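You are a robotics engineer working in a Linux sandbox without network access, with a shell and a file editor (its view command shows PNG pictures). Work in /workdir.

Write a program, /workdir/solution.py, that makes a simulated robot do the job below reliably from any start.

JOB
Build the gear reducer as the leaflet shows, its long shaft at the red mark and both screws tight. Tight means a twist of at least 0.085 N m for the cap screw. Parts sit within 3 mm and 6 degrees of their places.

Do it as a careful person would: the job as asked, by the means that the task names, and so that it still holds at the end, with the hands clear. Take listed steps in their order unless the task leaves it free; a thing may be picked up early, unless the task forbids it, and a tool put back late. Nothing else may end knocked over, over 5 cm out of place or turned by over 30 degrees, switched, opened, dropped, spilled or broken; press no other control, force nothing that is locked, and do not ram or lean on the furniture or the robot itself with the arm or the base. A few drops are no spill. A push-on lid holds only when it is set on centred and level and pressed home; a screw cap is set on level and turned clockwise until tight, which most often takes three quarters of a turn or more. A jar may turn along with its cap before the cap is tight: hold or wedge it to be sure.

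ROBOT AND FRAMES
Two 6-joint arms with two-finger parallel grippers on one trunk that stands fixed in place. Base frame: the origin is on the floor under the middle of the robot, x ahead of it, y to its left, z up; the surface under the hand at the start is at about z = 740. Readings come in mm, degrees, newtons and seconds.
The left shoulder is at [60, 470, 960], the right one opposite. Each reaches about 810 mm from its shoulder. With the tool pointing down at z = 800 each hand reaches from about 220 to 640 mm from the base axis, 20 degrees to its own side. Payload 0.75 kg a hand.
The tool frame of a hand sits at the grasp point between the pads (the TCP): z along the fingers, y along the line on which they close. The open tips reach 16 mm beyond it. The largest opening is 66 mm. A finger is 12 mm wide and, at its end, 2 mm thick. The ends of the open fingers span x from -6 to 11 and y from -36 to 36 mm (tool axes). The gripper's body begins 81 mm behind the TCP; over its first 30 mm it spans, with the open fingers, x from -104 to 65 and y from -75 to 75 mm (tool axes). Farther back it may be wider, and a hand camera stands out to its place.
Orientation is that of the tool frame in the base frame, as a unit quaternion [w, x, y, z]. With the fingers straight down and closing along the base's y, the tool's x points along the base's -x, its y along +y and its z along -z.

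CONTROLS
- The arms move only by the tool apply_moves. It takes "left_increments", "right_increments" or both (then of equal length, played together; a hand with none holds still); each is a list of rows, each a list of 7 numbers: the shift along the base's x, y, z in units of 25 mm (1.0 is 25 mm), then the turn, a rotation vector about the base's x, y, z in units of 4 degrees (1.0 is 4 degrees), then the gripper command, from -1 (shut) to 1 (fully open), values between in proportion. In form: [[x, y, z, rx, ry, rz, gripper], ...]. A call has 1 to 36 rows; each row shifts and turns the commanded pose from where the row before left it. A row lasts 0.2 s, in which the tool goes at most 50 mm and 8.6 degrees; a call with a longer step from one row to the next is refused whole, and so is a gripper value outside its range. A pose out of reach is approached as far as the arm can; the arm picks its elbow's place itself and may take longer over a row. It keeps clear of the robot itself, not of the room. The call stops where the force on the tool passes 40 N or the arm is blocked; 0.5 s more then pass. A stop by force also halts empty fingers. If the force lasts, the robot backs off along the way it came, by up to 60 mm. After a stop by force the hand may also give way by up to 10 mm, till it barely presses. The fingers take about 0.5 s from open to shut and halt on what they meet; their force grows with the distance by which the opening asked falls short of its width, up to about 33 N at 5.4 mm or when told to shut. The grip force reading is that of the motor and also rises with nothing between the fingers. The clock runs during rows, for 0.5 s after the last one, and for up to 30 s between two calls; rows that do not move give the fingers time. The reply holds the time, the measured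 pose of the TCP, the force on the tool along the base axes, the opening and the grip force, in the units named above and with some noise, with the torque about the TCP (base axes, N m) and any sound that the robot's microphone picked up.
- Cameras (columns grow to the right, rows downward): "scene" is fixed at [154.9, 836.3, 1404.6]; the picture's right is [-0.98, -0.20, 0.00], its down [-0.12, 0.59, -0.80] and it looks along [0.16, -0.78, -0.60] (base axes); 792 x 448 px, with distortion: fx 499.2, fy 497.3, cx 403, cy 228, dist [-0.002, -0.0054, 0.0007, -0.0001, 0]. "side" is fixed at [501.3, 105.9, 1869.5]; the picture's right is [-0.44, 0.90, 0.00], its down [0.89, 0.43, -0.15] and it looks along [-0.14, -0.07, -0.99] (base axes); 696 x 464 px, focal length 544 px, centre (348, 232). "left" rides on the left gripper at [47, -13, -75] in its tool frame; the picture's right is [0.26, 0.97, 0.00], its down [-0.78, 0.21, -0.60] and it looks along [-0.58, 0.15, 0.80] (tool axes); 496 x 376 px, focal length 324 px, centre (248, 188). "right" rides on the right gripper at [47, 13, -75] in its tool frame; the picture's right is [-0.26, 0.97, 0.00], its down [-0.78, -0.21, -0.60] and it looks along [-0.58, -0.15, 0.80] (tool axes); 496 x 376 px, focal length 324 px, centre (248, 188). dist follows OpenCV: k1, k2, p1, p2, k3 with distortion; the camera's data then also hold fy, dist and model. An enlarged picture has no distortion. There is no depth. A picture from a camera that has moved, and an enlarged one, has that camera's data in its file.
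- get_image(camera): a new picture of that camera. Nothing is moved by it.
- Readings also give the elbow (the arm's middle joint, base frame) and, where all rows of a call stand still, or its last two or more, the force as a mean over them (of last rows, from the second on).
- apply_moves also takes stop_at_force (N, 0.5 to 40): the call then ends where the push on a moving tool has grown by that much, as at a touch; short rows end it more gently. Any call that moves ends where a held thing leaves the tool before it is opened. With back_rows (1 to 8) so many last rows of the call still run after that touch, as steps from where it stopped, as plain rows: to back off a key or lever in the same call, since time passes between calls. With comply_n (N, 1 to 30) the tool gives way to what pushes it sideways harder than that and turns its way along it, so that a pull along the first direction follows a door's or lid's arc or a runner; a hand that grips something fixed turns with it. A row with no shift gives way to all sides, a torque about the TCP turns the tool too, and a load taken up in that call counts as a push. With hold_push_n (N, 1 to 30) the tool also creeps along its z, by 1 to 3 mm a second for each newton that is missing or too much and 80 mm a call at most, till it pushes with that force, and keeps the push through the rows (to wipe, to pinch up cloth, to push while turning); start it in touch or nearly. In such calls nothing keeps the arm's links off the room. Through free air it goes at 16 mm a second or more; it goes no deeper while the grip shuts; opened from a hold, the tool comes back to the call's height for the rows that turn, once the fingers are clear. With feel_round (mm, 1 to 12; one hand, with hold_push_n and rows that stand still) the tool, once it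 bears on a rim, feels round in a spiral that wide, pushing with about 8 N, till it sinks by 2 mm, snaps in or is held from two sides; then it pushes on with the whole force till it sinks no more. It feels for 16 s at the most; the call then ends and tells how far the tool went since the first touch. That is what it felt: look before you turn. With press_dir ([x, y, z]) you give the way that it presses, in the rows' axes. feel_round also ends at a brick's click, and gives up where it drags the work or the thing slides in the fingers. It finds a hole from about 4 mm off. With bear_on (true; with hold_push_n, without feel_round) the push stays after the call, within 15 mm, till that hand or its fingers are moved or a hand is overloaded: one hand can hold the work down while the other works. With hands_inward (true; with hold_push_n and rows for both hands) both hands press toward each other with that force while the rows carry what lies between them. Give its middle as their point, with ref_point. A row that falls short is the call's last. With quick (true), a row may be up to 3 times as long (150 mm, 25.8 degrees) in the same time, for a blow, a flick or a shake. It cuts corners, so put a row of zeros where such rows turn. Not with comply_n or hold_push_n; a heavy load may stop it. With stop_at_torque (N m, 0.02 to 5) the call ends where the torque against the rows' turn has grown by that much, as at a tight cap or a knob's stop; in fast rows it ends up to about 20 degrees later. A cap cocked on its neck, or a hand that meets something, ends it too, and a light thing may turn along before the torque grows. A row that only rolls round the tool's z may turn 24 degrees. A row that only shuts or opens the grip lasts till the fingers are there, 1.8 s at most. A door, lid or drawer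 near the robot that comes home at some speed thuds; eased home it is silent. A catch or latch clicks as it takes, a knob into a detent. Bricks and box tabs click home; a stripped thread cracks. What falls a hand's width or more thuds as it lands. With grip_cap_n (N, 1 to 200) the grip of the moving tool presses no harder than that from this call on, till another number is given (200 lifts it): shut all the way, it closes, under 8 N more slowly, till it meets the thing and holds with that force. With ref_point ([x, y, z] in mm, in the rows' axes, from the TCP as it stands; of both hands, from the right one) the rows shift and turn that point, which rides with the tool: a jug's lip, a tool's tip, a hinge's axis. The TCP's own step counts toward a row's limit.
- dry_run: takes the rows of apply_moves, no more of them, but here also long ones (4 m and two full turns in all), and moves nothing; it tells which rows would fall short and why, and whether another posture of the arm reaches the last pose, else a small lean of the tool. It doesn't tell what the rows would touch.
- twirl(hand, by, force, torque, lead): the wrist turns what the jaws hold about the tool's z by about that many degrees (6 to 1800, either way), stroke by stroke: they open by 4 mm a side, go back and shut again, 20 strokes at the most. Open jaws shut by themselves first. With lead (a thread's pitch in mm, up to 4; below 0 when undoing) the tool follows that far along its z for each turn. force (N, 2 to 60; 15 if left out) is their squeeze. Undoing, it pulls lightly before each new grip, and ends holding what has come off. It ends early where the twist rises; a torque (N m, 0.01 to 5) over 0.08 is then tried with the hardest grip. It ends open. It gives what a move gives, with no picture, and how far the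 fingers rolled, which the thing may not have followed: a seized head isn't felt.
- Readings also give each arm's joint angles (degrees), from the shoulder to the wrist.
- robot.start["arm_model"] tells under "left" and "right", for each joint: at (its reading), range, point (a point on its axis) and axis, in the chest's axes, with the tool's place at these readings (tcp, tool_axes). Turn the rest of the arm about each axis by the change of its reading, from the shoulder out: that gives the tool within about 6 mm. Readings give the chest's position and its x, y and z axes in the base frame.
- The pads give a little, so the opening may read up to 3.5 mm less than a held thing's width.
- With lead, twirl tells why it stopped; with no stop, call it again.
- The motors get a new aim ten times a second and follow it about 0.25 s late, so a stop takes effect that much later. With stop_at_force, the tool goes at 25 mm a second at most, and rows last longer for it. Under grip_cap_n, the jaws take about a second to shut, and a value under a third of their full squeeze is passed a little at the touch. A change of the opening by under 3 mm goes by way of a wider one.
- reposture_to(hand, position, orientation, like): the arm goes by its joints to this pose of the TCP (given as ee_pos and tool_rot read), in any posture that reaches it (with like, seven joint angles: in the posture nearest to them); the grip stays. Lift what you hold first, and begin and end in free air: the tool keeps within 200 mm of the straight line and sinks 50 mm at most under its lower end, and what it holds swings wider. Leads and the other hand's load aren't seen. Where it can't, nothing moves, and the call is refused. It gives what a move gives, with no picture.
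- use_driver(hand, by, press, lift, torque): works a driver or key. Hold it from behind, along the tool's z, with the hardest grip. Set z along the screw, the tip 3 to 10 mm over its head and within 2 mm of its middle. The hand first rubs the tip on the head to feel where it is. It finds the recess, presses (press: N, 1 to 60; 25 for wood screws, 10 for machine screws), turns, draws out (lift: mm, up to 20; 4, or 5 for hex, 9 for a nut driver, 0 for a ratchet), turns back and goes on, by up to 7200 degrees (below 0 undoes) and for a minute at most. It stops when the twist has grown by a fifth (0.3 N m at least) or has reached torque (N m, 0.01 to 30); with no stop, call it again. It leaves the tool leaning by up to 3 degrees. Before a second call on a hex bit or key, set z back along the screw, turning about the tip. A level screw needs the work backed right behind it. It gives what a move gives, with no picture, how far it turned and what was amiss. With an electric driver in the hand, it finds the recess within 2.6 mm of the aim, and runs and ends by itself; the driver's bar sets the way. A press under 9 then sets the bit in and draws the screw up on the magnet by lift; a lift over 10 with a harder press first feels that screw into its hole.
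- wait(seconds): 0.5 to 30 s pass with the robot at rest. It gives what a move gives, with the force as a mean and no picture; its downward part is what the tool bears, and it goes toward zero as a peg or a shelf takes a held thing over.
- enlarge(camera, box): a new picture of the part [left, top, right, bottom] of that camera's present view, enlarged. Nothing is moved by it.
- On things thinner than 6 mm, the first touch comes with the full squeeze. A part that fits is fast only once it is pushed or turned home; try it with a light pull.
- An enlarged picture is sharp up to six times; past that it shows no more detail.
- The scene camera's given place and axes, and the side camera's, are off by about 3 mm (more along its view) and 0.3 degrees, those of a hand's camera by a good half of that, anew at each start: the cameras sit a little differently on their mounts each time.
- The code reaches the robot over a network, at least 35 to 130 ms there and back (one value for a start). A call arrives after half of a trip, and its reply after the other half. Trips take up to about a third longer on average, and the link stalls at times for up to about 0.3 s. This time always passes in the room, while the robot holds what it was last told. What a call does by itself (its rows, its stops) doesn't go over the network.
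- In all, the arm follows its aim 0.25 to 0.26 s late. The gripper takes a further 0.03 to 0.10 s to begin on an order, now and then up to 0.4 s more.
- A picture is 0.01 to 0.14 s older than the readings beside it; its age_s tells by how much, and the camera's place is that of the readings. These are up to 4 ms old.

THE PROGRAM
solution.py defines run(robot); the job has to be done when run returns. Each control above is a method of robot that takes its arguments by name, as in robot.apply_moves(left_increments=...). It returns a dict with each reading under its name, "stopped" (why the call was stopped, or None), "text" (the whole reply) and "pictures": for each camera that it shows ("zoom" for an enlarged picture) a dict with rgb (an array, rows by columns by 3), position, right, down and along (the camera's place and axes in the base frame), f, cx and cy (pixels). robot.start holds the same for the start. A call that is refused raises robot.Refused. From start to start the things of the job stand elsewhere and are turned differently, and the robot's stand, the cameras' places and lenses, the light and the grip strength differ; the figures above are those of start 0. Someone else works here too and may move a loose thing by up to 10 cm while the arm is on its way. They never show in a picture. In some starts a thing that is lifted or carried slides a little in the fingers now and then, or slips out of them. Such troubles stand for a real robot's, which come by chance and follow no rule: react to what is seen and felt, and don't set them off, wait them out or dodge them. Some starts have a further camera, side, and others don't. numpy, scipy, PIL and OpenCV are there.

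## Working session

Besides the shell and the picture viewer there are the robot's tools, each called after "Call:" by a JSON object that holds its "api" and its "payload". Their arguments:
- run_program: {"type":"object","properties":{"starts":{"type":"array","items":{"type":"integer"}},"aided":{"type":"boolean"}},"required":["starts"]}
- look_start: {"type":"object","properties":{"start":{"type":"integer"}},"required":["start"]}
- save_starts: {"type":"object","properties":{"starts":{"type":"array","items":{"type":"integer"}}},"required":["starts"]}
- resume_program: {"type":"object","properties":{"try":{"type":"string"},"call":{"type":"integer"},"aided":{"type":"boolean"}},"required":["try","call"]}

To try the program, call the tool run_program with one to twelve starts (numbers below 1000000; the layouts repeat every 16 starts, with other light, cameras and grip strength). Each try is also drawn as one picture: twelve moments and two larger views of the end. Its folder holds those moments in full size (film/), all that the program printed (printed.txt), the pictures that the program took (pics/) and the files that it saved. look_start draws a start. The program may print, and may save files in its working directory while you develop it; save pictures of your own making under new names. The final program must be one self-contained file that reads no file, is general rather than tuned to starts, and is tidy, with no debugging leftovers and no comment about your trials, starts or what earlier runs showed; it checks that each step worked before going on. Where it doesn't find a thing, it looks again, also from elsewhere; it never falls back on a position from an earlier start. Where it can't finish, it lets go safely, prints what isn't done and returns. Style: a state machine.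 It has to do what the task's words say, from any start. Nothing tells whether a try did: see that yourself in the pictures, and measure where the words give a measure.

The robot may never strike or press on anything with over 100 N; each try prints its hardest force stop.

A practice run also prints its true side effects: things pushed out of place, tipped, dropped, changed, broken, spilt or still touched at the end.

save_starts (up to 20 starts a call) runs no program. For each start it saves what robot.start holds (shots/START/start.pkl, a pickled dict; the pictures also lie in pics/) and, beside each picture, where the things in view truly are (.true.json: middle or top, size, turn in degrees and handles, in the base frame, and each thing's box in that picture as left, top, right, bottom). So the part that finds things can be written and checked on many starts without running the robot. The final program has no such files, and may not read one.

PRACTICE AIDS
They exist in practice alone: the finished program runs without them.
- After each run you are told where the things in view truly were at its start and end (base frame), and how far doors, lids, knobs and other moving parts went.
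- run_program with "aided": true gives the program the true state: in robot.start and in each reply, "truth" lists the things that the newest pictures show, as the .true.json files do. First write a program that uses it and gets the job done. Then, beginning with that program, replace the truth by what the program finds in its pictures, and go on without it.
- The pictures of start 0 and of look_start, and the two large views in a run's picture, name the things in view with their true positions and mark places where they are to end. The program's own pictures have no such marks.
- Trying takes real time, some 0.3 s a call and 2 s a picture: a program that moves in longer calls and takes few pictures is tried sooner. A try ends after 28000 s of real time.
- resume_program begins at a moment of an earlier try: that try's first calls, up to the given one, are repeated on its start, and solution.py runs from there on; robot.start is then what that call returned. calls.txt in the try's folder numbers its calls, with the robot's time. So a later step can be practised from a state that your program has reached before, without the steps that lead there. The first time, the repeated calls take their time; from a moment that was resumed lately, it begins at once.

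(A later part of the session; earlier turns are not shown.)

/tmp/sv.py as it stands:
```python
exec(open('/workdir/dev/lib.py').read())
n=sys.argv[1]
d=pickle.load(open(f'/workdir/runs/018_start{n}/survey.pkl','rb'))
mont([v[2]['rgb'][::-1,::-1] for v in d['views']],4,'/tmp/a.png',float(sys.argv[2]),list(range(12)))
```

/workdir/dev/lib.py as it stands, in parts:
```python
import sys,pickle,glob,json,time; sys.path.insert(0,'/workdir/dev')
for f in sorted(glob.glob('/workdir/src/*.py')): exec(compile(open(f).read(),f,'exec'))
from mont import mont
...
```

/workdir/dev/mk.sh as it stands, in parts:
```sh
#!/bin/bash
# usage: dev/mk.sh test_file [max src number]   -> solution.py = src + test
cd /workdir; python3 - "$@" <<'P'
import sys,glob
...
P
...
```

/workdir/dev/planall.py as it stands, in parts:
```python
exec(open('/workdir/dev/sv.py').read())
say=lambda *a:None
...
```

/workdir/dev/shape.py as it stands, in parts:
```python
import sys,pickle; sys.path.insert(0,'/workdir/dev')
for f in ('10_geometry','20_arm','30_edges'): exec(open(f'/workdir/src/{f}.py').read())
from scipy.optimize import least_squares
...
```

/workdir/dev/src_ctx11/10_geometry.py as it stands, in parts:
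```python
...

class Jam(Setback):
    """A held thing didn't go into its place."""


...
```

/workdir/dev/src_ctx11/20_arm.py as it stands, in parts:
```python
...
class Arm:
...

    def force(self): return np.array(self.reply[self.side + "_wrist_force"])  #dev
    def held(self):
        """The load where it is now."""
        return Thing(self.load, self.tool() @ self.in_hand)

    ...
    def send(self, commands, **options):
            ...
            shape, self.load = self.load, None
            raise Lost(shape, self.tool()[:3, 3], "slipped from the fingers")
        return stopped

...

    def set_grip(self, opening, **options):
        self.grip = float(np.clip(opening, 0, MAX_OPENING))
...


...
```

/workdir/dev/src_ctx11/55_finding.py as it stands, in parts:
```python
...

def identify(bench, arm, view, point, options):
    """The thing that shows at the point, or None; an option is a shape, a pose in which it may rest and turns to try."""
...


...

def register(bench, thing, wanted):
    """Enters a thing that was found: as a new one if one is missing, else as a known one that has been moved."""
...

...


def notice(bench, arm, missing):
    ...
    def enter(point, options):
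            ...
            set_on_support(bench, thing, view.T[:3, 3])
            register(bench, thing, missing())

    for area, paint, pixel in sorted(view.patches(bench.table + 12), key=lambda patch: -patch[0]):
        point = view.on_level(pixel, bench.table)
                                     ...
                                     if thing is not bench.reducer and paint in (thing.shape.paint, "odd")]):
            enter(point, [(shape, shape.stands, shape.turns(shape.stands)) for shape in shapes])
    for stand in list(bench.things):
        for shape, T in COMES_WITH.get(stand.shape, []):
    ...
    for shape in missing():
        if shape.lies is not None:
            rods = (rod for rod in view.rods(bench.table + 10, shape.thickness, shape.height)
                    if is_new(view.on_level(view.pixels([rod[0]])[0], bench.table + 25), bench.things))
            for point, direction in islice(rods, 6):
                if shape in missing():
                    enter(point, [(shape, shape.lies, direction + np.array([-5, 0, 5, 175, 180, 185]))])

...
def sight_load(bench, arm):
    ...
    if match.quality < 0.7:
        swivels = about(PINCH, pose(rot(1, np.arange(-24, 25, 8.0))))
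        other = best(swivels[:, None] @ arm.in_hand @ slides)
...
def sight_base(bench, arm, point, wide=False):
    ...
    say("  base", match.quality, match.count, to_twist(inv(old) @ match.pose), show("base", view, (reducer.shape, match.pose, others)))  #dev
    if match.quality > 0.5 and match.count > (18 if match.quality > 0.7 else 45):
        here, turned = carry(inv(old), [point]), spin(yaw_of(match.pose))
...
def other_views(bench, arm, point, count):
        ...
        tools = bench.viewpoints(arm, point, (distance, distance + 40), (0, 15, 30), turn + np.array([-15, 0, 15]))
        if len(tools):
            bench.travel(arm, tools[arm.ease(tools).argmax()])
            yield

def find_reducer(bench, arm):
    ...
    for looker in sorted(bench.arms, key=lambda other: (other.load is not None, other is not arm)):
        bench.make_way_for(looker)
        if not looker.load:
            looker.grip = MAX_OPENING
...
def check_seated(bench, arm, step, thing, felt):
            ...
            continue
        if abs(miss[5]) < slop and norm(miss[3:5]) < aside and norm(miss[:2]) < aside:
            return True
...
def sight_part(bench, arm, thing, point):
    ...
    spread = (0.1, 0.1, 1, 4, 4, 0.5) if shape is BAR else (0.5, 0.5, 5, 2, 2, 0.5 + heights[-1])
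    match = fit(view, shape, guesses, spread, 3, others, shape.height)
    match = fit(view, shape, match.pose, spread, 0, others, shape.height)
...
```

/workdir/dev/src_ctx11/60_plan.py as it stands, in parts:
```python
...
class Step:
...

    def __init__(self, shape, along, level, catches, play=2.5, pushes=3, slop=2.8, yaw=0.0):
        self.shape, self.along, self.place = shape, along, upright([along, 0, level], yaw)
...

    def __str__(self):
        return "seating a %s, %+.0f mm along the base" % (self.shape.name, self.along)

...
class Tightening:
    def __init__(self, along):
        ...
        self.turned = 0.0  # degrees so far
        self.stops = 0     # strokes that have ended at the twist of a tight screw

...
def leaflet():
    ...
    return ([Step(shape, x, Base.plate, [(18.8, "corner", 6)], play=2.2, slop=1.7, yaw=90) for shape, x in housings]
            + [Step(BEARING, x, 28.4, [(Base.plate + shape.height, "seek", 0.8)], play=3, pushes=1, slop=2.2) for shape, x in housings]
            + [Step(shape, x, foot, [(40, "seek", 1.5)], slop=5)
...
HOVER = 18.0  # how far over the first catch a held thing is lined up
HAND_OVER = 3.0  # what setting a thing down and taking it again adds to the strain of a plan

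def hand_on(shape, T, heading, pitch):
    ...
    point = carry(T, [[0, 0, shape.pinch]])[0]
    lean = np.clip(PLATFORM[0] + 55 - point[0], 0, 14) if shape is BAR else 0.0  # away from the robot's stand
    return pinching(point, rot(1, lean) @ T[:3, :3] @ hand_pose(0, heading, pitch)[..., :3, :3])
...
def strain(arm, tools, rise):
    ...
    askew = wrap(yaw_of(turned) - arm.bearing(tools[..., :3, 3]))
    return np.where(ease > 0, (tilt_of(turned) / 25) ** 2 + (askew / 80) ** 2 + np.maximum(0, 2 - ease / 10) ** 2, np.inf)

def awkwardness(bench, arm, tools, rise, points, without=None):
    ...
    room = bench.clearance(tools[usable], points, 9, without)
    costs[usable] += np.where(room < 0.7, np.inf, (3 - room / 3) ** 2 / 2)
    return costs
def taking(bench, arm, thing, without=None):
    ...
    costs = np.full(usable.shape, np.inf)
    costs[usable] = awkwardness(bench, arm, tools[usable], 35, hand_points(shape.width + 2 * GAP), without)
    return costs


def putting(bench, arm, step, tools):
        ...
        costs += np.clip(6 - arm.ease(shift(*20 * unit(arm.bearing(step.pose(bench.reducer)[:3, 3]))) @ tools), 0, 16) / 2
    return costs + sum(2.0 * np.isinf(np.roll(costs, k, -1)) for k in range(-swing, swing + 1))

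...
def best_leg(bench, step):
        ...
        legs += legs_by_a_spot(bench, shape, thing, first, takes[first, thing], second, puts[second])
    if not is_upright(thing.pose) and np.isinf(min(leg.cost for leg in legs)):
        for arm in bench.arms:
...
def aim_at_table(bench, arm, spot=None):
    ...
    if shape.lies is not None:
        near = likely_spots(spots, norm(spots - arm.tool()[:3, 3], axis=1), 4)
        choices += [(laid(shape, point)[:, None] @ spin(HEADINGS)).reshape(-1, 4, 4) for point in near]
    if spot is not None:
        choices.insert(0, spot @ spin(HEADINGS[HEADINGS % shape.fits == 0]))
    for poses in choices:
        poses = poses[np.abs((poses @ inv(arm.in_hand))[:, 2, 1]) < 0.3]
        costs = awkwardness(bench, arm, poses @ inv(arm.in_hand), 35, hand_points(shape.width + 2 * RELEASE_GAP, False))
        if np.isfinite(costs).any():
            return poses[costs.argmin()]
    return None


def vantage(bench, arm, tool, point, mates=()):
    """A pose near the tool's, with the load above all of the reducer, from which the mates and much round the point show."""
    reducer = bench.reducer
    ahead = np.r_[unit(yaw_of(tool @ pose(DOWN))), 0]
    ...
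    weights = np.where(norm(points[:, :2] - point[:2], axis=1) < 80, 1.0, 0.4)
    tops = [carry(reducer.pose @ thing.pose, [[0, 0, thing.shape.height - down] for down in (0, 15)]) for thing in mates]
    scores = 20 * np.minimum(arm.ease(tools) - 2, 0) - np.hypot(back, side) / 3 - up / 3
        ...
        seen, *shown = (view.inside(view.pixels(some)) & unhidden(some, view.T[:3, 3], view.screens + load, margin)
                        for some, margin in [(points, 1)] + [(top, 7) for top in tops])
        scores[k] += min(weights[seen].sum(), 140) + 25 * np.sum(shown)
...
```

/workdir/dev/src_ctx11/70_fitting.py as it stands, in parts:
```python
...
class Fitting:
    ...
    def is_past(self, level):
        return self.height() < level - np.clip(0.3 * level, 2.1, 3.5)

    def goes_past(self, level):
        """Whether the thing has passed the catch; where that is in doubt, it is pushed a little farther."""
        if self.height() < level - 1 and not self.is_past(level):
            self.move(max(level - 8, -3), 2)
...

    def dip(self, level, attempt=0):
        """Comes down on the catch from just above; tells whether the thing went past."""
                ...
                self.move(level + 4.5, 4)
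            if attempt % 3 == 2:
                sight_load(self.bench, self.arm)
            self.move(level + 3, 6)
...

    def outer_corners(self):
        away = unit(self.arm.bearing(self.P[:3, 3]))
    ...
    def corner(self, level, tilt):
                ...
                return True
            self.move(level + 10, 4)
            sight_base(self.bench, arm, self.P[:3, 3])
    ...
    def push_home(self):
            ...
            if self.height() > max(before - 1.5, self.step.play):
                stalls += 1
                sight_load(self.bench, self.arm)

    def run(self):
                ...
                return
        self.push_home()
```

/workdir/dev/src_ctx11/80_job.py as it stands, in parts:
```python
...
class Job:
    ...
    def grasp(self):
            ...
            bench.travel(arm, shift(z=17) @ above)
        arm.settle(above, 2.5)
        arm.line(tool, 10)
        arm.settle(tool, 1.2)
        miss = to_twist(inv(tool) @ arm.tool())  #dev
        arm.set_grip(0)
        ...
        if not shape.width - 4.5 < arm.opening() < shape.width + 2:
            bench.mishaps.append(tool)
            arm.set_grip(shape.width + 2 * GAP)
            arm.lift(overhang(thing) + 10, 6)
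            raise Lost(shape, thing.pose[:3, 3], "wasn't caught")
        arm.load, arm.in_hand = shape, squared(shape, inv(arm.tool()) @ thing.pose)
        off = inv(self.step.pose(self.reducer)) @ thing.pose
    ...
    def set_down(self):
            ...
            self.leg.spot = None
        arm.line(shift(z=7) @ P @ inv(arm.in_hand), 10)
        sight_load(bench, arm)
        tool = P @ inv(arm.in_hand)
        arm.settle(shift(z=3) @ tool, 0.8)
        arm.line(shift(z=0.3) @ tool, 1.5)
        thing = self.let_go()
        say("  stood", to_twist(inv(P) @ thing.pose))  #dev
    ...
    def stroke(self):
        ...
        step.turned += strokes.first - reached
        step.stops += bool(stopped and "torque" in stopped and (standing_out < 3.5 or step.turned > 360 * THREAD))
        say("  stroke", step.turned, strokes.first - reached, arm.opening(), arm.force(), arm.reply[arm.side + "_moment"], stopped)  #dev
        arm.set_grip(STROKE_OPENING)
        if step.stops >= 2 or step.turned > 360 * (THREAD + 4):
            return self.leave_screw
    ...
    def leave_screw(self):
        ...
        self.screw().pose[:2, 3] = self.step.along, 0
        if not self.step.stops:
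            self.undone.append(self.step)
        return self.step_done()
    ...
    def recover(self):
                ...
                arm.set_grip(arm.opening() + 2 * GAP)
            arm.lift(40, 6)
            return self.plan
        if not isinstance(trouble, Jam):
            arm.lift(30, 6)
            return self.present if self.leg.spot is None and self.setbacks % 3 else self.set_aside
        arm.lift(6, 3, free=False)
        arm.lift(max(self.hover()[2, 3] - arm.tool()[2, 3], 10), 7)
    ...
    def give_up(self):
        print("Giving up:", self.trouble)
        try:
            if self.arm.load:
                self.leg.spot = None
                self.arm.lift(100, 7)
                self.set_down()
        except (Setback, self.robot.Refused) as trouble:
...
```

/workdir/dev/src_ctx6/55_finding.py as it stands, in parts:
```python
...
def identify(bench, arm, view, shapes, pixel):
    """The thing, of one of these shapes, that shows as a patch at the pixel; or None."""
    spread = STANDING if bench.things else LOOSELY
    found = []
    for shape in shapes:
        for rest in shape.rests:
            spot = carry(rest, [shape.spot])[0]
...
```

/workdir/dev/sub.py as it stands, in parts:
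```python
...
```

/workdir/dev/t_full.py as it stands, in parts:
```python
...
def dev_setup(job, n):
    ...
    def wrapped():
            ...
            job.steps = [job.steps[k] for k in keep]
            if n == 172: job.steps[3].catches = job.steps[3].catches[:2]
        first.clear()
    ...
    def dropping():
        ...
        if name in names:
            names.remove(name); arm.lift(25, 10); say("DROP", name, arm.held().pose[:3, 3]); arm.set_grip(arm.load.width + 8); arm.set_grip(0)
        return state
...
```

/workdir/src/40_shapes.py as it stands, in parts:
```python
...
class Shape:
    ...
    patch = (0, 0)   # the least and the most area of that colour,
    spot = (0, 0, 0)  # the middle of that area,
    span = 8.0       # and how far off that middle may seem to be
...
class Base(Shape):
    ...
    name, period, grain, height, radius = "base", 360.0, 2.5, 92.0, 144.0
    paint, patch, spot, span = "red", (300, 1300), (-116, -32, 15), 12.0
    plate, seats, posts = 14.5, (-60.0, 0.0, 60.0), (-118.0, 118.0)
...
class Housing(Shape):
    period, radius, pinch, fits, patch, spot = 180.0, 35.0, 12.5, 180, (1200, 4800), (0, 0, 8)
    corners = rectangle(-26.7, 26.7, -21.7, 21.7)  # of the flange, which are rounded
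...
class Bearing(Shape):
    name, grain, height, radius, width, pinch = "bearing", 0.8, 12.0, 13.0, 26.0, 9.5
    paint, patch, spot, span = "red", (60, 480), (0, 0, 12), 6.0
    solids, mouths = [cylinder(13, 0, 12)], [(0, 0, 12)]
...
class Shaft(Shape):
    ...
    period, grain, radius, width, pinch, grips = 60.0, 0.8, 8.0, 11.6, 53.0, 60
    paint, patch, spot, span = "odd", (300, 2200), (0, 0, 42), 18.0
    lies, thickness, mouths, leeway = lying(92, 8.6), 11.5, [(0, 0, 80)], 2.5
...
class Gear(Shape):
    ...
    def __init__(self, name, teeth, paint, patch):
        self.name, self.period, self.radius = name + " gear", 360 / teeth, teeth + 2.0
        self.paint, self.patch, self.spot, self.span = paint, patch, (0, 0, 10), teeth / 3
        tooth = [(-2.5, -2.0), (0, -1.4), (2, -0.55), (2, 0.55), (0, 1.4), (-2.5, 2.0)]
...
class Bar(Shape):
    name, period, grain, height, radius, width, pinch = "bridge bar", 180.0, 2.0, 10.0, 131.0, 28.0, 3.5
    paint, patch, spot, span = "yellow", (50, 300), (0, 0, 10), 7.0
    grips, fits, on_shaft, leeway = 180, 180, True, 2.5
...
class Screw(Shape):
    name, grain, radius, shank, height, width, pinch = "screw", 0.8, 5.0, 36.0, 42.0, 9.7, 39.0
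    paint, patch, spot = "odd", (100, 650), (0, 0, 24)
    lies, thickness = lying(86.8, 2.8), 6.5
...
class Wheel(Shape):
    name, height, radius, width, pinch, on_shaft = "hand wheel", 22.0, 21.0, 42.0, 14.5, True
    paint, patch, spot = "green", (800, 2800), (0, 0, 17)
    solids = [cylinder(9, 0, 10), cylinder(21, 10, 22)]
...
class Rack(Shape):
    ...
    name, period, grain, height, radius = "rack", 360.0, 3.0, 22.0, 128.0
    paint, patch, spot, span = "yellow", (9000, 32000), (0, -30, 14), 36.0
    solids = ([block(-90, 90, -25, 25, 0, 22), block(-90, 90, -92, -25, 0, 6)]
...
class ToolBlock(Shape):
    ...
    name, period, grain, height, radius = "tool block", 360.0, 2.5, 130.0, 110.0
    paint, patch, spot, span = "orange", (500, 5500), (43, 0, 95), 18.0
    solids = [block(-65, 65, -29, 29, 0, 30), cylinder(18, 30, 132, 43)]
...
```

```bash
cd /workdir; cp -r src dev/src_ctx12; cat > /tmp/e.py <<'E'
import sys; sys.path.insert(0,'/workdir/dev')
from sub import *
G,A,S,F,P,T,J=['/workdir/src/'+n+'.py' for n in ('10_geometry','20_arm','40_shapes','55_finding','60_plan','70_fitting','80_job')]
sub(G,('''class Jam(Setback):''','''class Slip(Lost):
    """A held thing has left the fingers."""


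class Jam(Setback):'''))
sub(A,('raise Lost(shape, self.tool()[:3, 3], "slipped','raise Slip(shape, self.tool()[:3, 3], "slipped'),
 ('''    def force(self): return np.array(self.reply[self.side + "_wrist_force"])  #dev
''','''    def force(self):
        return np.array(self.reply[self.side + "_wrist_force"])

'''))
s=open(S).read()
s=s.replace('''    spot = (0, 0, 0)  # the middle of that area,''','''    spots = ()       # where the middle of such an area may lie,''')
for a,b in [('paint, patch, spot, span = "red", (300, 1300), (-116, -32, 15), 12.0','paint, patch, spots, span = "red", (300, 1300), [(-116, -32, 15)], 12.0'),
 ('fits, patch, spot = 180.0, 35.0, 12.5, 180, (1200, 4800), (0, 0, 8)','fits, patch, spots = 180.0, 35.0, 12.5, 180, (1200, 4800), [(0, 0, 8)]'),
 ('spot, span = "red", (60, 480), (0, 0, 12), 6.0','spots, span = "red", (60, 480), [(0, 0, 12)], 6.0'),
 ('spot, span = "odd", (300, 2200), (0, 0, 42), 18.0','spots, span = "odd", (300, 2200), [(0, 0, 42)], 18.0'),
 ('self.spot, self.span = paint, patch, (0, 0, 10), teeth / 3','self.spots, self.span = paint, patch, [(0, 0, 10)], teeth / 3'),
 ('spot, span = "yellow", (50, 300), (0, 0, 10), 7.0','spots, span = "yellow", (50, 300), [(x, 0, 10) for x in Base.seats], 7.0'),
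 ('spot = "odd", (100, 650), (0, 0, 24)','spots = "odd", (100, 650), [(0, 0, 24)]'),
 ('spot = "green", (800, 2800), (0, 0, 17)','spots = "green", (800, 2800), [(0, 0, 17)]'),
 ('spot, span = "yellow", (9000, 32000), (0, -30, 14), 36.0','spots, span = "yellow", (9000, 32000), [(0, -30, 14)], 36.0'),
 ('spot, span = "orange", (500, 5500), (43, 0, 95), 18.0','spots, span = "orange", (500, 5500), [(43, 0, 95)], 18.0')]:
    assert s.count(a)==1,a; s=s.replace(a,b)
open(S,'w').write(s)
sub(F,(part(F,'def identify(','def register('),'''def standing(bench, shape):
    """The poses, over the origin, in which a thing may stand on the table."""
    return upright([0, 0, bench.table], shape.turns(shape.stands)) @ shape.stands


def fallen(bench, shape):
    """The poses, over the origin, in which a flat thing may have come to rest on or against another."""
    tilt, way = grid((12, 28), np.arange(0, 360, 45))
    leaning = shift(z=shape.radius * np.sin(np.radians(tilt))) @ spin(way) @ pose(rot(1, tilt)) @ spin(-way)
    rests = np.vstack([shift(z=[0, 15, 35])] + [leaning] * (shape is not BAR))
    return (rests[:, None] @ upright([0, 0, 0], shape.turns(np.eye(4)))).reshape(-1, 4, 4) + shift(z=bench.table) - np.eye(4)


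def identify(bench, arm, view, point, options):
    """The thing that shows at the point, or None; an option is a shape, poses in which it may rest and their spread."""
    confirmed = []
    for shape, rests, spread in options:
        spots = carry(rests, shape.spots)
        guesses = pose(p=view.on_level(view.pixels([point])[0], spots[..., 2:]) - spots) @ rests[:, None]
        pivot = shape.spots[0][2] if spread is LYING else 0.0
        rough = fit(view, shape, guesses, spread, shape.span, pivot=pivot)
        if rough.quality > 0.4 and rough.share > 0.35:
            close = bench.look(arm, surroundings(Thing(shape, rough.pose), 12))
            match = fit(close, shape, either_way(Thing(shape, rough.pose)), spread, 6, pivot=pivot)
            match = fit(close, shape, match.pose, spread, pivot=pivot)
            say("  identify", shape.name, rough.quality, rough.share, match.quality, match.share, match.pose[:3, 3], yaw_of(match.pose), tilt_of(match.pose), show(shape.name, close, (shape, match.pose, ())))  #dev
            if match.quality > (0.7 if spread is LYING or shape is BAR else 0.6) and match.share > 0.5:
                confirmed.append((match.count, Thing(shape, oriented(close, shape, match.pose))))
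    return max(confirmed, key=lambda entry: entry[0])[1] if confirmed else None


def set_on_support(bench, thing, eye):
    """Moves a thing that was just seen along the line of sight, till it rests on what lies under it."""
    T = thing.pose
    if tilt_of(T) < 6 or not len(bench.area):
        level = bench.support(T[:3, 3], thing)
        if thing.shape is BAR and T[2, 3] > level + 6:
            level += STICKS.height
        thing.pose = upright(eye + (T[:3, 3] - eye) * (level - eye[2]) / (T[2, 3] - eye[2]), yaw_of(T))
    elif not is_upright(T):
        lowest = [min(carry(T, solid.corners), key=lambda corner: corner[2]) for solid in thing.shape.solids]
        gap, sight = min(point[2] - bench.support(point, thing) for point in lowest), middle_of(thing) - eye
        thing.pose = pose(p=-gap * sight / sight[2]) @ T


'''),
('''    return (rests[:, None] @ upright([0, 0, 0], shape.turns(np.eye(4)))).reshape(-1, 4, 4) + shift(z=bench.table) - np.eye(4)''',
 '''    return shift(z=bench.table) @ (rests[:, None] @ spin(shape.turns(np.eye(4)))).reshape(-1, 4, 4)'''),
('''            register(bench, thing, missing())
''','''            register(bench, thing, missing())
        return thing
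'''),
('''            enter(point, [(shape, shape.stands, shape.turns(shape.stands)) for shape in shapes])
''','''            spread = STANDING if bench.things else LOOSELY
            if not enter(point, [(shape, standing(bench, shape), spread) for shape in shapes]) and len(bench.area):
                enter(point, [(shape, fallen(bench, shape), LYING) for shape in shapes if shape in missing() and shape.lies is None])
'''),
('''                    enter(point, [(shape, shape.lies, direction + np.array([-5, 0, 5, 175, 180, 185]))])''',
'''                    rests = upright([0, 0, bench.support(point + [0, 0, 12])], direction + np.array([-5, 0, 5, 175, 180, 185]))
                    enter(point, [(shape, rests @ shape.lies, LYING)])'''),
('''np.arange(-24, 25, 8.0)''','''np.arange(-40, 41, 8.0)'''),
('''(18 if match.quality > 0.7 else 45)''','''(30 if match.quality > 0.7 else 45)'''),
('''        if len(tools):
            bench.travel(arm, tools[arm.ease''','''        if len(tools):
            bench.make_way_for(arm)
            bench.travel(arm, tools[arm.ease'''),
('''        bench.make_way_for(looker)
''',''),
('''        if abs(miss[5]) < slop and norm(miss[3:5]) < aside and norm(miss[:2]) < aside:''',
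 '''        square = thing.shape.fits < 180 or abs(wrap(yaw_of(inv(place) @ thing.pose), 180)) < 6
        if square and abs(miss[5]) < slop and norm(miss[3:5]) < aside and norm(miss[:2]) < aside:'''),
('''    match = fit(view, shape, guesses, spread, 3, others, shape.height)''','''    match = fit(view, shape, guesses, spread, 7 if shape is BAR else 3, others, shape.height)'''),
)
sub(P,
('''play=2.5, pushes=3, slop=2.8, yaw=0.0):''','''play=2.5, pushes=3, slop=2.8, yaw=0.0):'''),
('''0.8)], play=3, pushes=1, slop=2.2) for''','''0.8)], play=3, pushes=0, slop=2.2) for'''),
('''HAND_OVER = 3.0  #''','''MARGINAL = 25.0  # what it adds to the strain of a pose that it lies at the very end of the reach or the room
HAND_OVER = 3.0  #'''),
('''np.clip(PLATFORM[0] + 55 - point[0], 0, 14)''','''np.clip((PLATFORM[0] + 75 - point[0]) / 2, 0, 14)'''),
('''    return np.where(ease > 0, (tilt_of(turned) / 25) ** 2 + (askew / 80) ** 2 + np.maximum(0, 2 - ease / 10) ** 2, np.inf)''',
'''    costs = (tilt_of(turned) / 25) ** 2 + (askew / 80) ** 2 + np.maximum(0, 2 - ease / 10) ** 2 + MARGINAL * (ease < 0)
    return np.where(ease > -2.5, costs, np.inf)'''),
('''np.where(room < 0.7, np.inf, (3 - room / 3) ** 2 / 2)''','''np.where(room < -1.5, np.inf, (3 - room / 3) ** 2 / 2 + MARGINAL * (room < 0.7))'''),
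('''hand_points(shape.width + 2 * GAP), without)
    return costs
''','''hand_points(shape.width + 2 * GAP), without)
    return costs + 6.0 * (PITCHES[:, None] > 60) * (shape is SCREW)  # its tip would be out of the camera's view
'''),
('''    return costs + sum(2.0 * np.isinf(np.roll(costs, k, -1)) for''','''    if step.shape is SCREW:  # it swivels easily in slanting fingers
        costs += (np.maximum(tilt_of(tools @ pose(DOWN)) - 25, 0) / 8) ** 2
    return costs + sum(2.0 * (np.roll(costs, k, -1) > MARGINAL) for'''),
('''and np.isinf(min(leg.cost for leg in legs)):''','''and min(leg.cost for leg in legs) > MARGINAL + 10:'''),
('''    if spot is not None:
        choices.insert(0, spot @ spin(HEADINGS[HEADINGS % shape.fits == 0]))
    for poses in choices:
        poses = poses[np.abs((poses @ inv(arm.in_hand))[:, 2, 1]) < 0.3]
        costs = awkwardness(bench, arm, poses @ inv(arm.in_hand), 35, hand_points(shape.width + 2 * RELEASE_GAP, False))
        if np.isfinite(costs).any():
            return poses[costs.argmin()]
    return None
''','''    if spot is not None:
        choices.insert(0, spot @ spin(HEADINGS[HEADINGS % shape.fits == 0]))
    for lean in (10, -10, 20, -20, 35, -35):  # from these it tips onto the table by itself
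        T = from_twist(np.r_[lean * arm.in_hand[1, :3], 0, 0, 0])
        lowest = surroundings(Thing(shape, T), 0)[:, 2].min()
        choices += [upright(point - [0, 0, lowest], HEADINGS) @ T for point in near]
    for poses in choices:
        poses = poses[np.abs((poses @ inv(arm.in_hand))[:, 2, 1]) < 0.3]
        costs = awkwardness(bench, arm, poses @ inv(arm.in_hand), 35, hand_points(shape.width + 2 * RELEASE_GAP, False))
        if (costs < 2 * MARGINAL).any():
            return poses[costs.argmin()]
    return None
'''),
('''    if shape.lies is not None:
        near = likely_spots(spots, norm(spots - arm.tool()[:3, 3], axis=1), 4)
''','''    near = likely_spots(spots, norm(spots - arm.tool()[:3, 3], axis=1), 4)
    if shape.lies is not None:
'''),
('''    tops = [carry(reducer.pose @ thing.pose, [[0, 0, thing.shape.height - down] for down in (0, 15)]) for thing in mates]''',
'''    tops = [np.r_[thing.nearest_top(carry(inv(reducer.pose), [point])[0])] for thing in mates]'''),
('''    tops = [np.r_[thing.nearest_top(carry(inv(reducer.pose), [point])[0])] for thing in mates]''',
'''    tops = [point if thing.shape is BAR else carry(reducer.pose @ thing.pose, [[0, 0, thing.shape.height]])[0] for thing in mates]'''),
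('''[(top, 7) for top in tops])''','''[(top - [[0, 0, 0], [0, 0, 15]], 7) for top in tops])'''),
('''        self.stops = 0     #''','''        self.beyond = 0.0  # degrees since the head was first seen down on the bar
        self.stops = 0     #'''),
('''    def __str__(self):
        return "tightening''','''    def is_tight(self):
        """Where slanting fingers hide the twist, they have at last to slip round a head that is down."""
        return self.stops >= 2 or self.beyond > 900 and self.turned > 360 * THREAD

    def __str__(self):
        return "tightening'''),
)
sub(T,
('''        return self.height() < level - np.clip(0.3 * level, 2.1, 3.5)''','''        return self.height() < level - (np.clip(0.3 * level, 2.1, 3.5) if self.step.pushes else 1.6)'''),
('''        if self.height() < level - 1 and not self.is_past(level):''','''        if self.step.pushes and self.height() < level - 1 and not self.is_past(level):'''),
('''    def dip(self, level, attempt=0):''','''    def check_grip(self):
        sight_load(self.bench, self.arm)
        if tilt_of(self.arm.held().pose) > 10:
            raise Jam("the %s has swivelled in the fingers" % self.step.shape.name)

    def dip(self, level, attempt=0):'''),
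('''            if attempt % 3 == 2:
                sight_load(self.bench, self.arm)''','''            if attempt % 3 == 2 or attempt and self.step.shape is SCREW:
                self.check_grip()'''),
('''                stalls += 1
                sight_load(self.bench, self.arm)''','''                stalls += 1
                self.check_grip()'''),
('''                return
        self.push_home()''','''                return
            if self.step.shape is SCREW:
                self.check_grip()
        self.push_home()'''),
(part(T,'    def outer_corners','            self.move(level + 10, 4)'),'''    def corners_to_try(self, tilt):
        """Those away from the arm, as it sags that way when it is pressed; at the end of its reach, those to its sides."""
        away = unit(self.arm.bearing(self.P[:3, 3]))
        corners = sorted(self.step.shape.corners, key=lambda corner: -away @ self.P[:2, :2] @ np.sign(corner))
        reached = self.arm.ease(self.way_by_corner(corners[0], [(4, 0, tilt, 0)]))[0] > -3
        return [corners[k] for k in ((0, 0, 1, 0) if reached else (1, 2, 1, 2))]

    def corner(self, level, tilt):
        """Dips a corner of the flange into the pocket, pushes it against two walls and wriggles the rest in."""
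        arm = self.arm
        for attempt in range(4):
            corner = self.corners_to_try(tilt)[attempt]
            above, *onward = self.way_by_corner(corner, [(-3.5, level + 4, tilt, 0), (-3.5, 0.5, tilt, 0), (2, 0, tilt, 0)])
            arm.line(above, 7, turn=3)
            arm.line(above, 7, turn=3)
            for tool in onward:
                self.follow(tool[None], 2.5, 1.5)
                say("   corner", attempt, to_twist(inv(tool @ arm.in_hand) @ arm.held().pose), arm.force())  #dev
            push = -arm.force() @ self.P[:3, :2] @ np.sign(corner) / np.sqrt(2)
            reach = 2 + np.clip((15 - push) / 4, 0, 3)
            wriggle = [(reach, 0, tilt, 0), (reach, -1, 2, 2), (reach, -1.5, 1, -2), (reach, -2.5, 0, 0)]
            self.follow(self.way_by_corner(corner, wriggle), 2.5, 1.5)
            sight_load(self.bench, arm)
            say("   cornered", push, reach, self.where(), arm.force())  #dev
            if 2.5 < tilt_of(arm.held().pose) < 12 and self.height() < level + 2:
                self.follow(self.way_by_corner(corner, [(reach - 1, -2.5, 0, 0)]), 2.5, 1.5)
                sight_load(self.bench, arm)
                say("   levelled", self.where(), arm.force())  #dev
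            if self.is_past(level) and tilt_of(arm.held().pose) < 2.5:
                self.move(-1, 3)
                return True
            if tilt_of(arm.held().pose) > 10:
                return False
'''),
)
sub(J,
('''        arm.settle(above, 2.5)
        arm.line(tool, 10)
        arm.settle(tool, 1.2)
''','''        bench.mishaps.append(tool)  # until the thing is caught
        arm.settle(above, 2.5)
        arm.line(tool, 10)
        arm.settle(tool, 1.2)
'''),
('''            bench.mishaps.append(tool)
            arm.set_grip''','''            arm.set_grip'''),
('''        arm.load, arm.in_hand = shape,''','''        bench.mishaps.pop()
        arm.load, arm.in_hand = shape,'''),
('''        arm.line(shift(z=7) @ P @ inv(arm.in_hand), 10)
        sight_load(bench, arm)
        tool = P @ inv(arm.in_hand)
        arm.settle(shift(z=3) @ tool, 0.8)
        arm.line(shift(z=0.3) @ tool, 1.5)
''','''        arm.line(shift(z=14) @ P @ inv(arm.in_hand), 10)
        sight_load(bench, arm)
        arm.touch_down(P @ inv(arm.in_hand))
'''),
('''        step.stops += bool(''','''        step.beyond += (strokes.first - strokes.last) * (standing_out < 2.2)
        step.stops += bool('''),
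('''        say("  stroke", step.turned,''','''        say("  stroke", standing_out, step.turned,'''),
('''        if step.stops >= 2 or step.turned > 360 * (THREAD + 4):''','''        if step.is_tight() or step.turned > 360 * (THREAD + 5):'''),
('''        if not self.step.stops:
''','''        if not self.step.is_tight():
'''),
('''            arm.lift(40, 6)
            return self.plan
''','''            arm.lift(40, 6)
            if isinstance(trouble, Slip) and norm((trouble.point - self.step.pose(self.reducer)[:3, 3])[:2]) < 30:
                self.placed, self.felt, self.lost_at = Thing(self.step.shape, self.step.pose(self.reducer)), False, None
                return self.check
            return self.plan
'''),
('''        print("Giving up:", self.trouble)
''','''        print("Giving up:", self.trouble)
        if self.steps and isinstance(self.step, Tightening):
            self.undone.append(self.step)
            self.step_done()
            return self.recover
'''),
)
sub(A,('''    def set_grip(self''','''    def touch_down(self, T):
        """Lowers the hand toward the pose, step by step, till the force and the lag tell that its load stands."""
        self.line(shift(z=8) @ T, 3)
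        for height in np.arange(6, -3.2, -1.3):
            self.line(shift(z=height) @ T, 1.5, free=False)
            lag = self.tool()[2, 3] - T[2, 3] - height
            say("    touch", height, (self.tool() - T)[:3, 3], self.force())  #dev
            if self.force()[2] + 0.8 * lag > 3.6 + 0.4 * height:
                return

    def set_grip(self'''))
E
python3 /tmp/e.py && grep -n "\.spot\b" src/*.py | grep -v "leg.spot\|self.spot = spot\|self.thing, self.spot"; cat dev/planall.py; dev/mk.sh dev/t_full.py
```

```text
exec(open('/workdir/dev/sv.py').read())
say=lambda *a:None
names={'ball bearing':BEARING,'long shaft':LONG_SHAFT,'short shaft':SHORT_SHAFT,'stepped shaft':STEPPED_SHAFT,'small gear':SMALL_GEAR,'large gear':LARGE_GEAR,'bridge bar':BAR,'hand wheel':WHEEL}
BLOCKS={}
for o in pickle.load(open('/workdir/dev/det.pkl','rb')):
    if o[2]=='tool block' and o[5]>.55: BLOCKS[o[0]%16]=o[7]
def layout(n):
    b=Bench(FakeRobot(n));seen=[]
    for m in (n,n+16):
      for f in glob.glob(f'/workdir/shots/{m}/pics/*.true.json'):
        T=json.load(open(f));T=T['things'] if isinstance(T,dict) else T
        for t in T:
            if any(t['name']==k and norm(np.subtract(t['centre'],c))<12 for k,c in seen): continue
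            seen.append((t['name'],t['centre']));P=upright([*t['centre'][:2],t['foot_top_z'][0]],t['yaw'])
            if t['name']=='reducer base': b.reducer.pose=P;b.things.append(b.reducer);continue
            s=names.get(t['name']) or (BLUE_HOUSING if t['size'][2]>21 else GREEN_HOUSING);b.things.append(Thing(s,P))
            if s is BAR: b.things.append(Thing(STICKS,P@shift(z=-12)))
            if s is LONG_SHAFT: b.things.append(Thing(RACK,P@shift(z=-6)))
    if n in BLOCKS:
        P=upright([*BLOCKS[n][:2,3],740],yaw_of(BLOCKS[n]));b.things+=[Thing(TOOL_BLOCK,P)]+[Thing(s,P@T) for s,T in COMES_WITH[TOOL_BLOCK]]
    b.area=np.array([t.pose[:2,3] for t in b.things]);return b
if __name__=='__main__':
  for n in map(int,sys.argv[1:]):
    b=layout(n);t0=time.time();out=f'L{n} ({len(b.things)}) '
    for st in leaflet():
        if isinstance(st,Tightening):
            r=stroke_plan(b,carry(b.reducer.pose,[[st.along,0,105]])[0]);out+='| T '+(f'{r[0].side[0]} p{r[1]:.0f} {r[2]-r[3]:.0f}deg ' if r else 'NONE ');continue
        if not b.all_of(st.shape): out+='| ? ';continue
        out+='| '+st.shape.name.split()[-1][:3]+' '
        for k in range(3):
            leg=best_leg(b,st)
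            if leg is None: out+='NONE ';b.things.remove(b.all_of(st.shape)[0]);break
            out+=f'{leg.arm.side[0]}{leg.pitch:.0f}:{leg.cost:.0f}'+('>' if leg.spot is not None else ' ')
            if leg.spot is None: b.things.remove(leg.thing);break
            leg.thing.pose=leg.spot
        b.reducer.shape.things.append(Thing(st.shape,st.place))
    print(out,f'{time.time()-t0:.0f}s',flush=True)
```

```bash
cd /workdir; cat > /tmp/e.py <<'E'
import sys; sys.path.insert(0,'/workdir/dev')
from sub import *
G,A,S,F,P,T,J=['/workdir/src/'+n+'.py' for n in ('10_geometry','20_arm','40_shapes','55_finding','60_plan','70_fitting','80_job')]
sub(F,('if tilt_of(T) < 6 or not len(bench.area):','if tilt_of(T) < (6 if len(bench.area) else 45):'))
sub(P,('if (costs < 2 * MARGINAL).any():','if np.isfinite(costs).any():'))
E
python3 /tmp/e.py; export OMP_NUM_THREADS=1; (python3 dev/planall.py 0 1 2 3 4 5 6 7 > /tmp/p1.txt 2>&1 &  python3 dev/planall.py 8 9 10 11 12 13 14 15 > /tmp/p2.txt 2>&1; wait); cat /tmp/p1.txt /tmp/p2.txt
```

```text
L0 (21) | hou l0:1 | hou l-5:2 | hou l15:5 | bea l0:0 | bea l5:0 | bea l5:3 | sha l0:0 | sha l0:0 | sha l10:1 | gea l20:4 | gea r15:4 | gea r15:3 | gea r0:2 | bar l0:1 | scr r10:7>l0:0 | scr r10:2 | T l p0 280deg | T r p0 280deg | whe r10:4>l0:0  11s
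L1 (21) | hou l45:14 | hou l0:10>l35:6 | hou l35:7 | bea l40:11 | bea l30:5 | bea l20:4 | sha l40:7 | sha l30:4 | sha l20:2 | gea r30:6 | gea r50:12 | gea r10:9>l30:6 | gea r45:17>l20:4 | bar l40:9 | scr r30:7 | scr r40:14>l10:1 | T r p35 120deg | T l p20 150deg | whe r35:4  9s
L2 (21) | hou l0:1 | hou l-15:5 | hou l20:3 | bea l0:1 | bea l15:2 | bea l20:3 | sha l0:0 | sha l10:1 | sha l15:2 | gea r0:5>l15:3 | gea r20:5 | gea r20:4 | gea r5:3 | bar l10:1 | scr r0:6>l5:0 | scr r10:2 | T l p0 280deg | T r p0 280deg | whe r-15:5>l10:1  9s
L3 (21) | hou l25:7 | hou l35:7 | hou l5:9>r20:6 | bea l20:4 | bea l25:5 | bea l-10:8>r20:4 | sha l20:2 | sha l25:3 | sha l10:5>r15:1 | gea r0:7>l25:4 | gea r25:6 | gea r25:5 | gea r10:4 | bar r25:4 | scr r5:7>l15:1 | scr r10:2 | T l p25 140deg | T r p0 280deg | whe r0:5>l20:2  11s
L4 (21) | hou l10:3 | hou l25:4 | hou l40:10 | bea l10:2 | bea l20:3 | bea l40:11 | sha l10:1 | sha l20:2 | sha l30:6 | gea r20:8>l15:3 | gea r10:11>l30:7 | gea r10:9>l25:5 | gea r35:8 | bar l20:3 | scr r25:9>l0:0 | scr r30:5 | T l p0 280deg | T r p45 80deg | whe r20:6>l10:0  9s
L5 (21) | hou l10:3 | hou l0:7>l25:4 | hou l40:10 | bea l10:2 | bea l20:4 | bea l15:13>r25:5 | sha l10:1 | sha l20:2 | sha l30:6 | gea r0:5>l10:2 | gea r35:7 | gea r0:6>l20:3 | gea r25:5 | bar l25:3 | scr r10:7>l5:0 | scr r20:2 | T l p0 280deg | T r p30 110deg | whe r0:4>l10:0  11s
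L6 (18) | hou r25:4 | hou l-10:6>r15:2 | hou l-10:6>r5:1 | bea l15:3 | bea l5:4>r10:1 | bea l10:5>r0:1 | sha l15:1 | sha l0:4>r10:1 | sha l0:3>r0:0 | gea r15:4 | gea r5:3 | gea r5:2 | gea r0:1 | bar r10:2 | ? | ? | T l p0 280deg | T r p0 280deg | whe r25:8  9s
L7 (21) | hou r0:1 | hou l30:9>r5:1 | hou r20:3 | bea r10:2 | bea l10:5>r0:1 | bea l25:10>r10:2 | sha l0:3>r0:0 | sha l0:3>r5:0 | sha l0:4>r10:1 | gea r0:1 | gea r0:3 | gea r0:1 | gea r-15:5 | bar r5:1 | scr r0:0 | scr r20:2 | T r p0 280deg | T r p30 110deg | whe r0:0  10s
L8 (18) | hou l5:2 | hou l20:6 | hou l30:5 | bea l5:1 | bea l20:2 | bea l25:6 | sha l5:0 | sha l15:1 | sha l20:3 | gea r10:6>l5:2 | gea l30:6 | gea r25:5 | gea r15:3 | bar l15:2 | ? | ? | T l p0 280deg | T r p0 280deg | whe r10:4>l5:0  8s
L9 (21) | hou r0:1 | hou l0:4>r5:1 | hou r20:3 | bea l0:4>r0:1 | bea l-5:4>r10:1 | bea l10:7>r5:1 | sha l5:3>r5:0 | sha l10:4>r5:0 | sha l0:3>r5:0 | gea r0:1 | gea r-10:2 | gea r0:1 | gea r-15:5 | bar r0:0 | scr r-5:0 | scr r20:2 | T r p0 280deg | T r p30 120deg | whe r0:0  14s
L10 (18) | hou l0:1 | hou l0:1 | hou l15:4 | bea l0:0 | bea l10:1 | bea l-15:6 | sha l0:0 | sha l0:0 | sha l10:1 | gea r5:5>l0:1 | gea r5:5>l0:1 | gea r5:5>l0:1 | gea r15:4 | bar l0:0 | ? | ? | T l p0 280deg | T r p0 280deg | whe r0:3>l0:0  10s
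L11 (21) | hou l25:11 | hou l0:7>r20:4 | hou l0:7>r25:4 | bea r0:2 | bea r25:4 | bea l20:7>r0:1 | sha l20:3 | sha r20:3 | sha l0:3>r0:0 | gea r0:1 | gea r-5:2 | gea r0:1 | gea r-15:3 | bar r0:1 | scr r5:0 | scr r10:1 | T r p0 280deg | T r p0 280deg | whe r0:0  11s
L12 (18) | hou l35:6 | hou l25:4 | hou l-15:5 | bea l10:5>r0:1 | bea l20:4 | bea l10:4 | sha l5:4>r0:0 | sha l20:2 | sha l10:1 | gea r0:1 | gea r10:3 | gea r10:2 | gea r30:8 | bar r10:1 | ? | ? | T r p0 280deg | T l p0 280deg | whe r0:0  7s
L13 (18) | hou l0:1 | hou l0:1 | hou l10:1 | bea l0:0 | bea l0:0 | bea l15:3 | sha l0:0 | sha l0:0 | sha l5:1 | gea r35:10 | gea r20:4 | gea r20:4 | gea r5:2 | bar l0:1 | ? | ? | T l p0 280deg | T r p0 280deg | whe l30:5  5s
L14 (18) | hou l0:10>r35:7 | hou l35:6 | hou l20:6 | bea l10:8>r20:4 | bea l25:5 | bea l15:4 | sha l10:5>r20:2 | sha l25:3 | sha l15:1 | gea r15:3 | gea r30:6 | gea r30:6 | gea r40:11 | bar r35:7 | ? | ? | T r p0 280deg | T l p0 280deg | whe r20:2  6s
L15 (18) | hou l0:10>r35:7 | hou l15:7>r25:3 | hou l0:9>r30:6 | bea l25:6 | bea l-5:8>r25:4 | bea l25:9>r10:2 | sha l20:3 | sha l10:5>r20:2 | sha l15:5>r10:1 | gea r30:6 | gea r20:4 | gea r15:3 | gea r10:3 | bar r25:4 | ? | ? | T l p20 140deg | T r p0 280deg | whe r35:4  9s
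```

```bash
cd /workdir; cat > /tmp/e.py <<'E'
import sys; sys.path.insert(0,'/workdir/dev')
from sub import *
sub('/workdir/dev/t_full.py',('{170:','{208:'),(', 171:',', 210:'),(', 172:',', 217:'),('n == 172','n == 217'),
('arm.lift(25, 10); say','arm.lift(35, 10); d = job.reducer.pose[:2, 3] - arm.tool()[:2, 3]; arm.line(shift(*(40 * d / norm(d))) @ arm.tool()); say'))
E
python3 /tmp/e.py; export OMP_NUM_THREADS=1; (FAIL=0.05 python3 dev/stub.py 193 dev/t_full.py > /tmp/p1.txt 2>&1 & python3 dev/stub.py 196 dev/t_full.py > /tmp/p2.txt 2>&1; wait); tail -n 5 /tmp/p1.txt /tmp/p2.txt; (FAIL=0.08 python3 dev/stub.py 197  > /tmp/p1.txt 2>&1 & FAIL=0.05 python3 dev/stub.py 210 dev/t_full.py > /tmp/p2.txt 2>&1; wait); tail -n 5 /tmp/p1.txt /tmp/p2.txt; grep -h -A6 Traceback /tmp/x_start{193,196,197,210}/log.txt | head -30
```

```text
==> /tmp/p1.txt <==
Giving up: the long shaft has moved
Not done: seating a long shaft, -60 mm along the base and 12 more
sim 551.7999999999944 calls 339 cpu 16.388837099075317

==> /tmp/p2.txt <==
The reducer is built and both screws are tight.
sim 1296.800000000105 calls 871 cpu 17.89576554298401
==> /tmp/p1.txt <==
Not done: tightening the screw -118 mm along the base and 0 more
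sim 1838.4000000001763 calls 1216 cpu 31.14702296257019

==> /tmp/p2.txt <==
The reducer is built and both screws are tight.
sim 456.5999999999899 calls 327 cpu 8.198082208633423
```

```bash
cd /workdir; grep '!!!!' /tmp/x_start193/log.txt | tail -16 | cut -c1-100; grep '!!!!' /tmp/x_start197/log.txt | sort | uniq -c | sort -rn | head -5; dev/mk.sh dev/t_full.py
```

```text
!!!! Jam('the green housing hangs -1 mm above its place')
!!!! Slip('the long shaft slipped from the fingers')
!!!! 'the long shaft has moved'
!!!! 'the long shaft has moved'
!!!! 'the long shaft has moved'
!!!! 'the long shaft has moved'
!!!! 'the long shaft has moved'
!!!! 'the long shaft has moved'
!!!! 'the long shaft has moved'
!!!! 'the long shaft has moved'
!!!! 'the long shaft has moved'
!!!! 'the long shaft has moved'
!!!! 'the long shaft has moved'
!!!! 'the long shaft has moved'
!!!! 'the long shaft has moved'
!!!! 'the long shaft has moved'
      2 !!!! Slip('the blue housing slipped from the fingers')
      2 !!!! Jam('the small gear was stopped on its way in')
      2 !!!! Jam('the screw was stopped on its way in')
      1 !!!! Slip('the green housing slipped from the fingers')
      1 !!!! Setback('the left hand was stopped on its way')
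```

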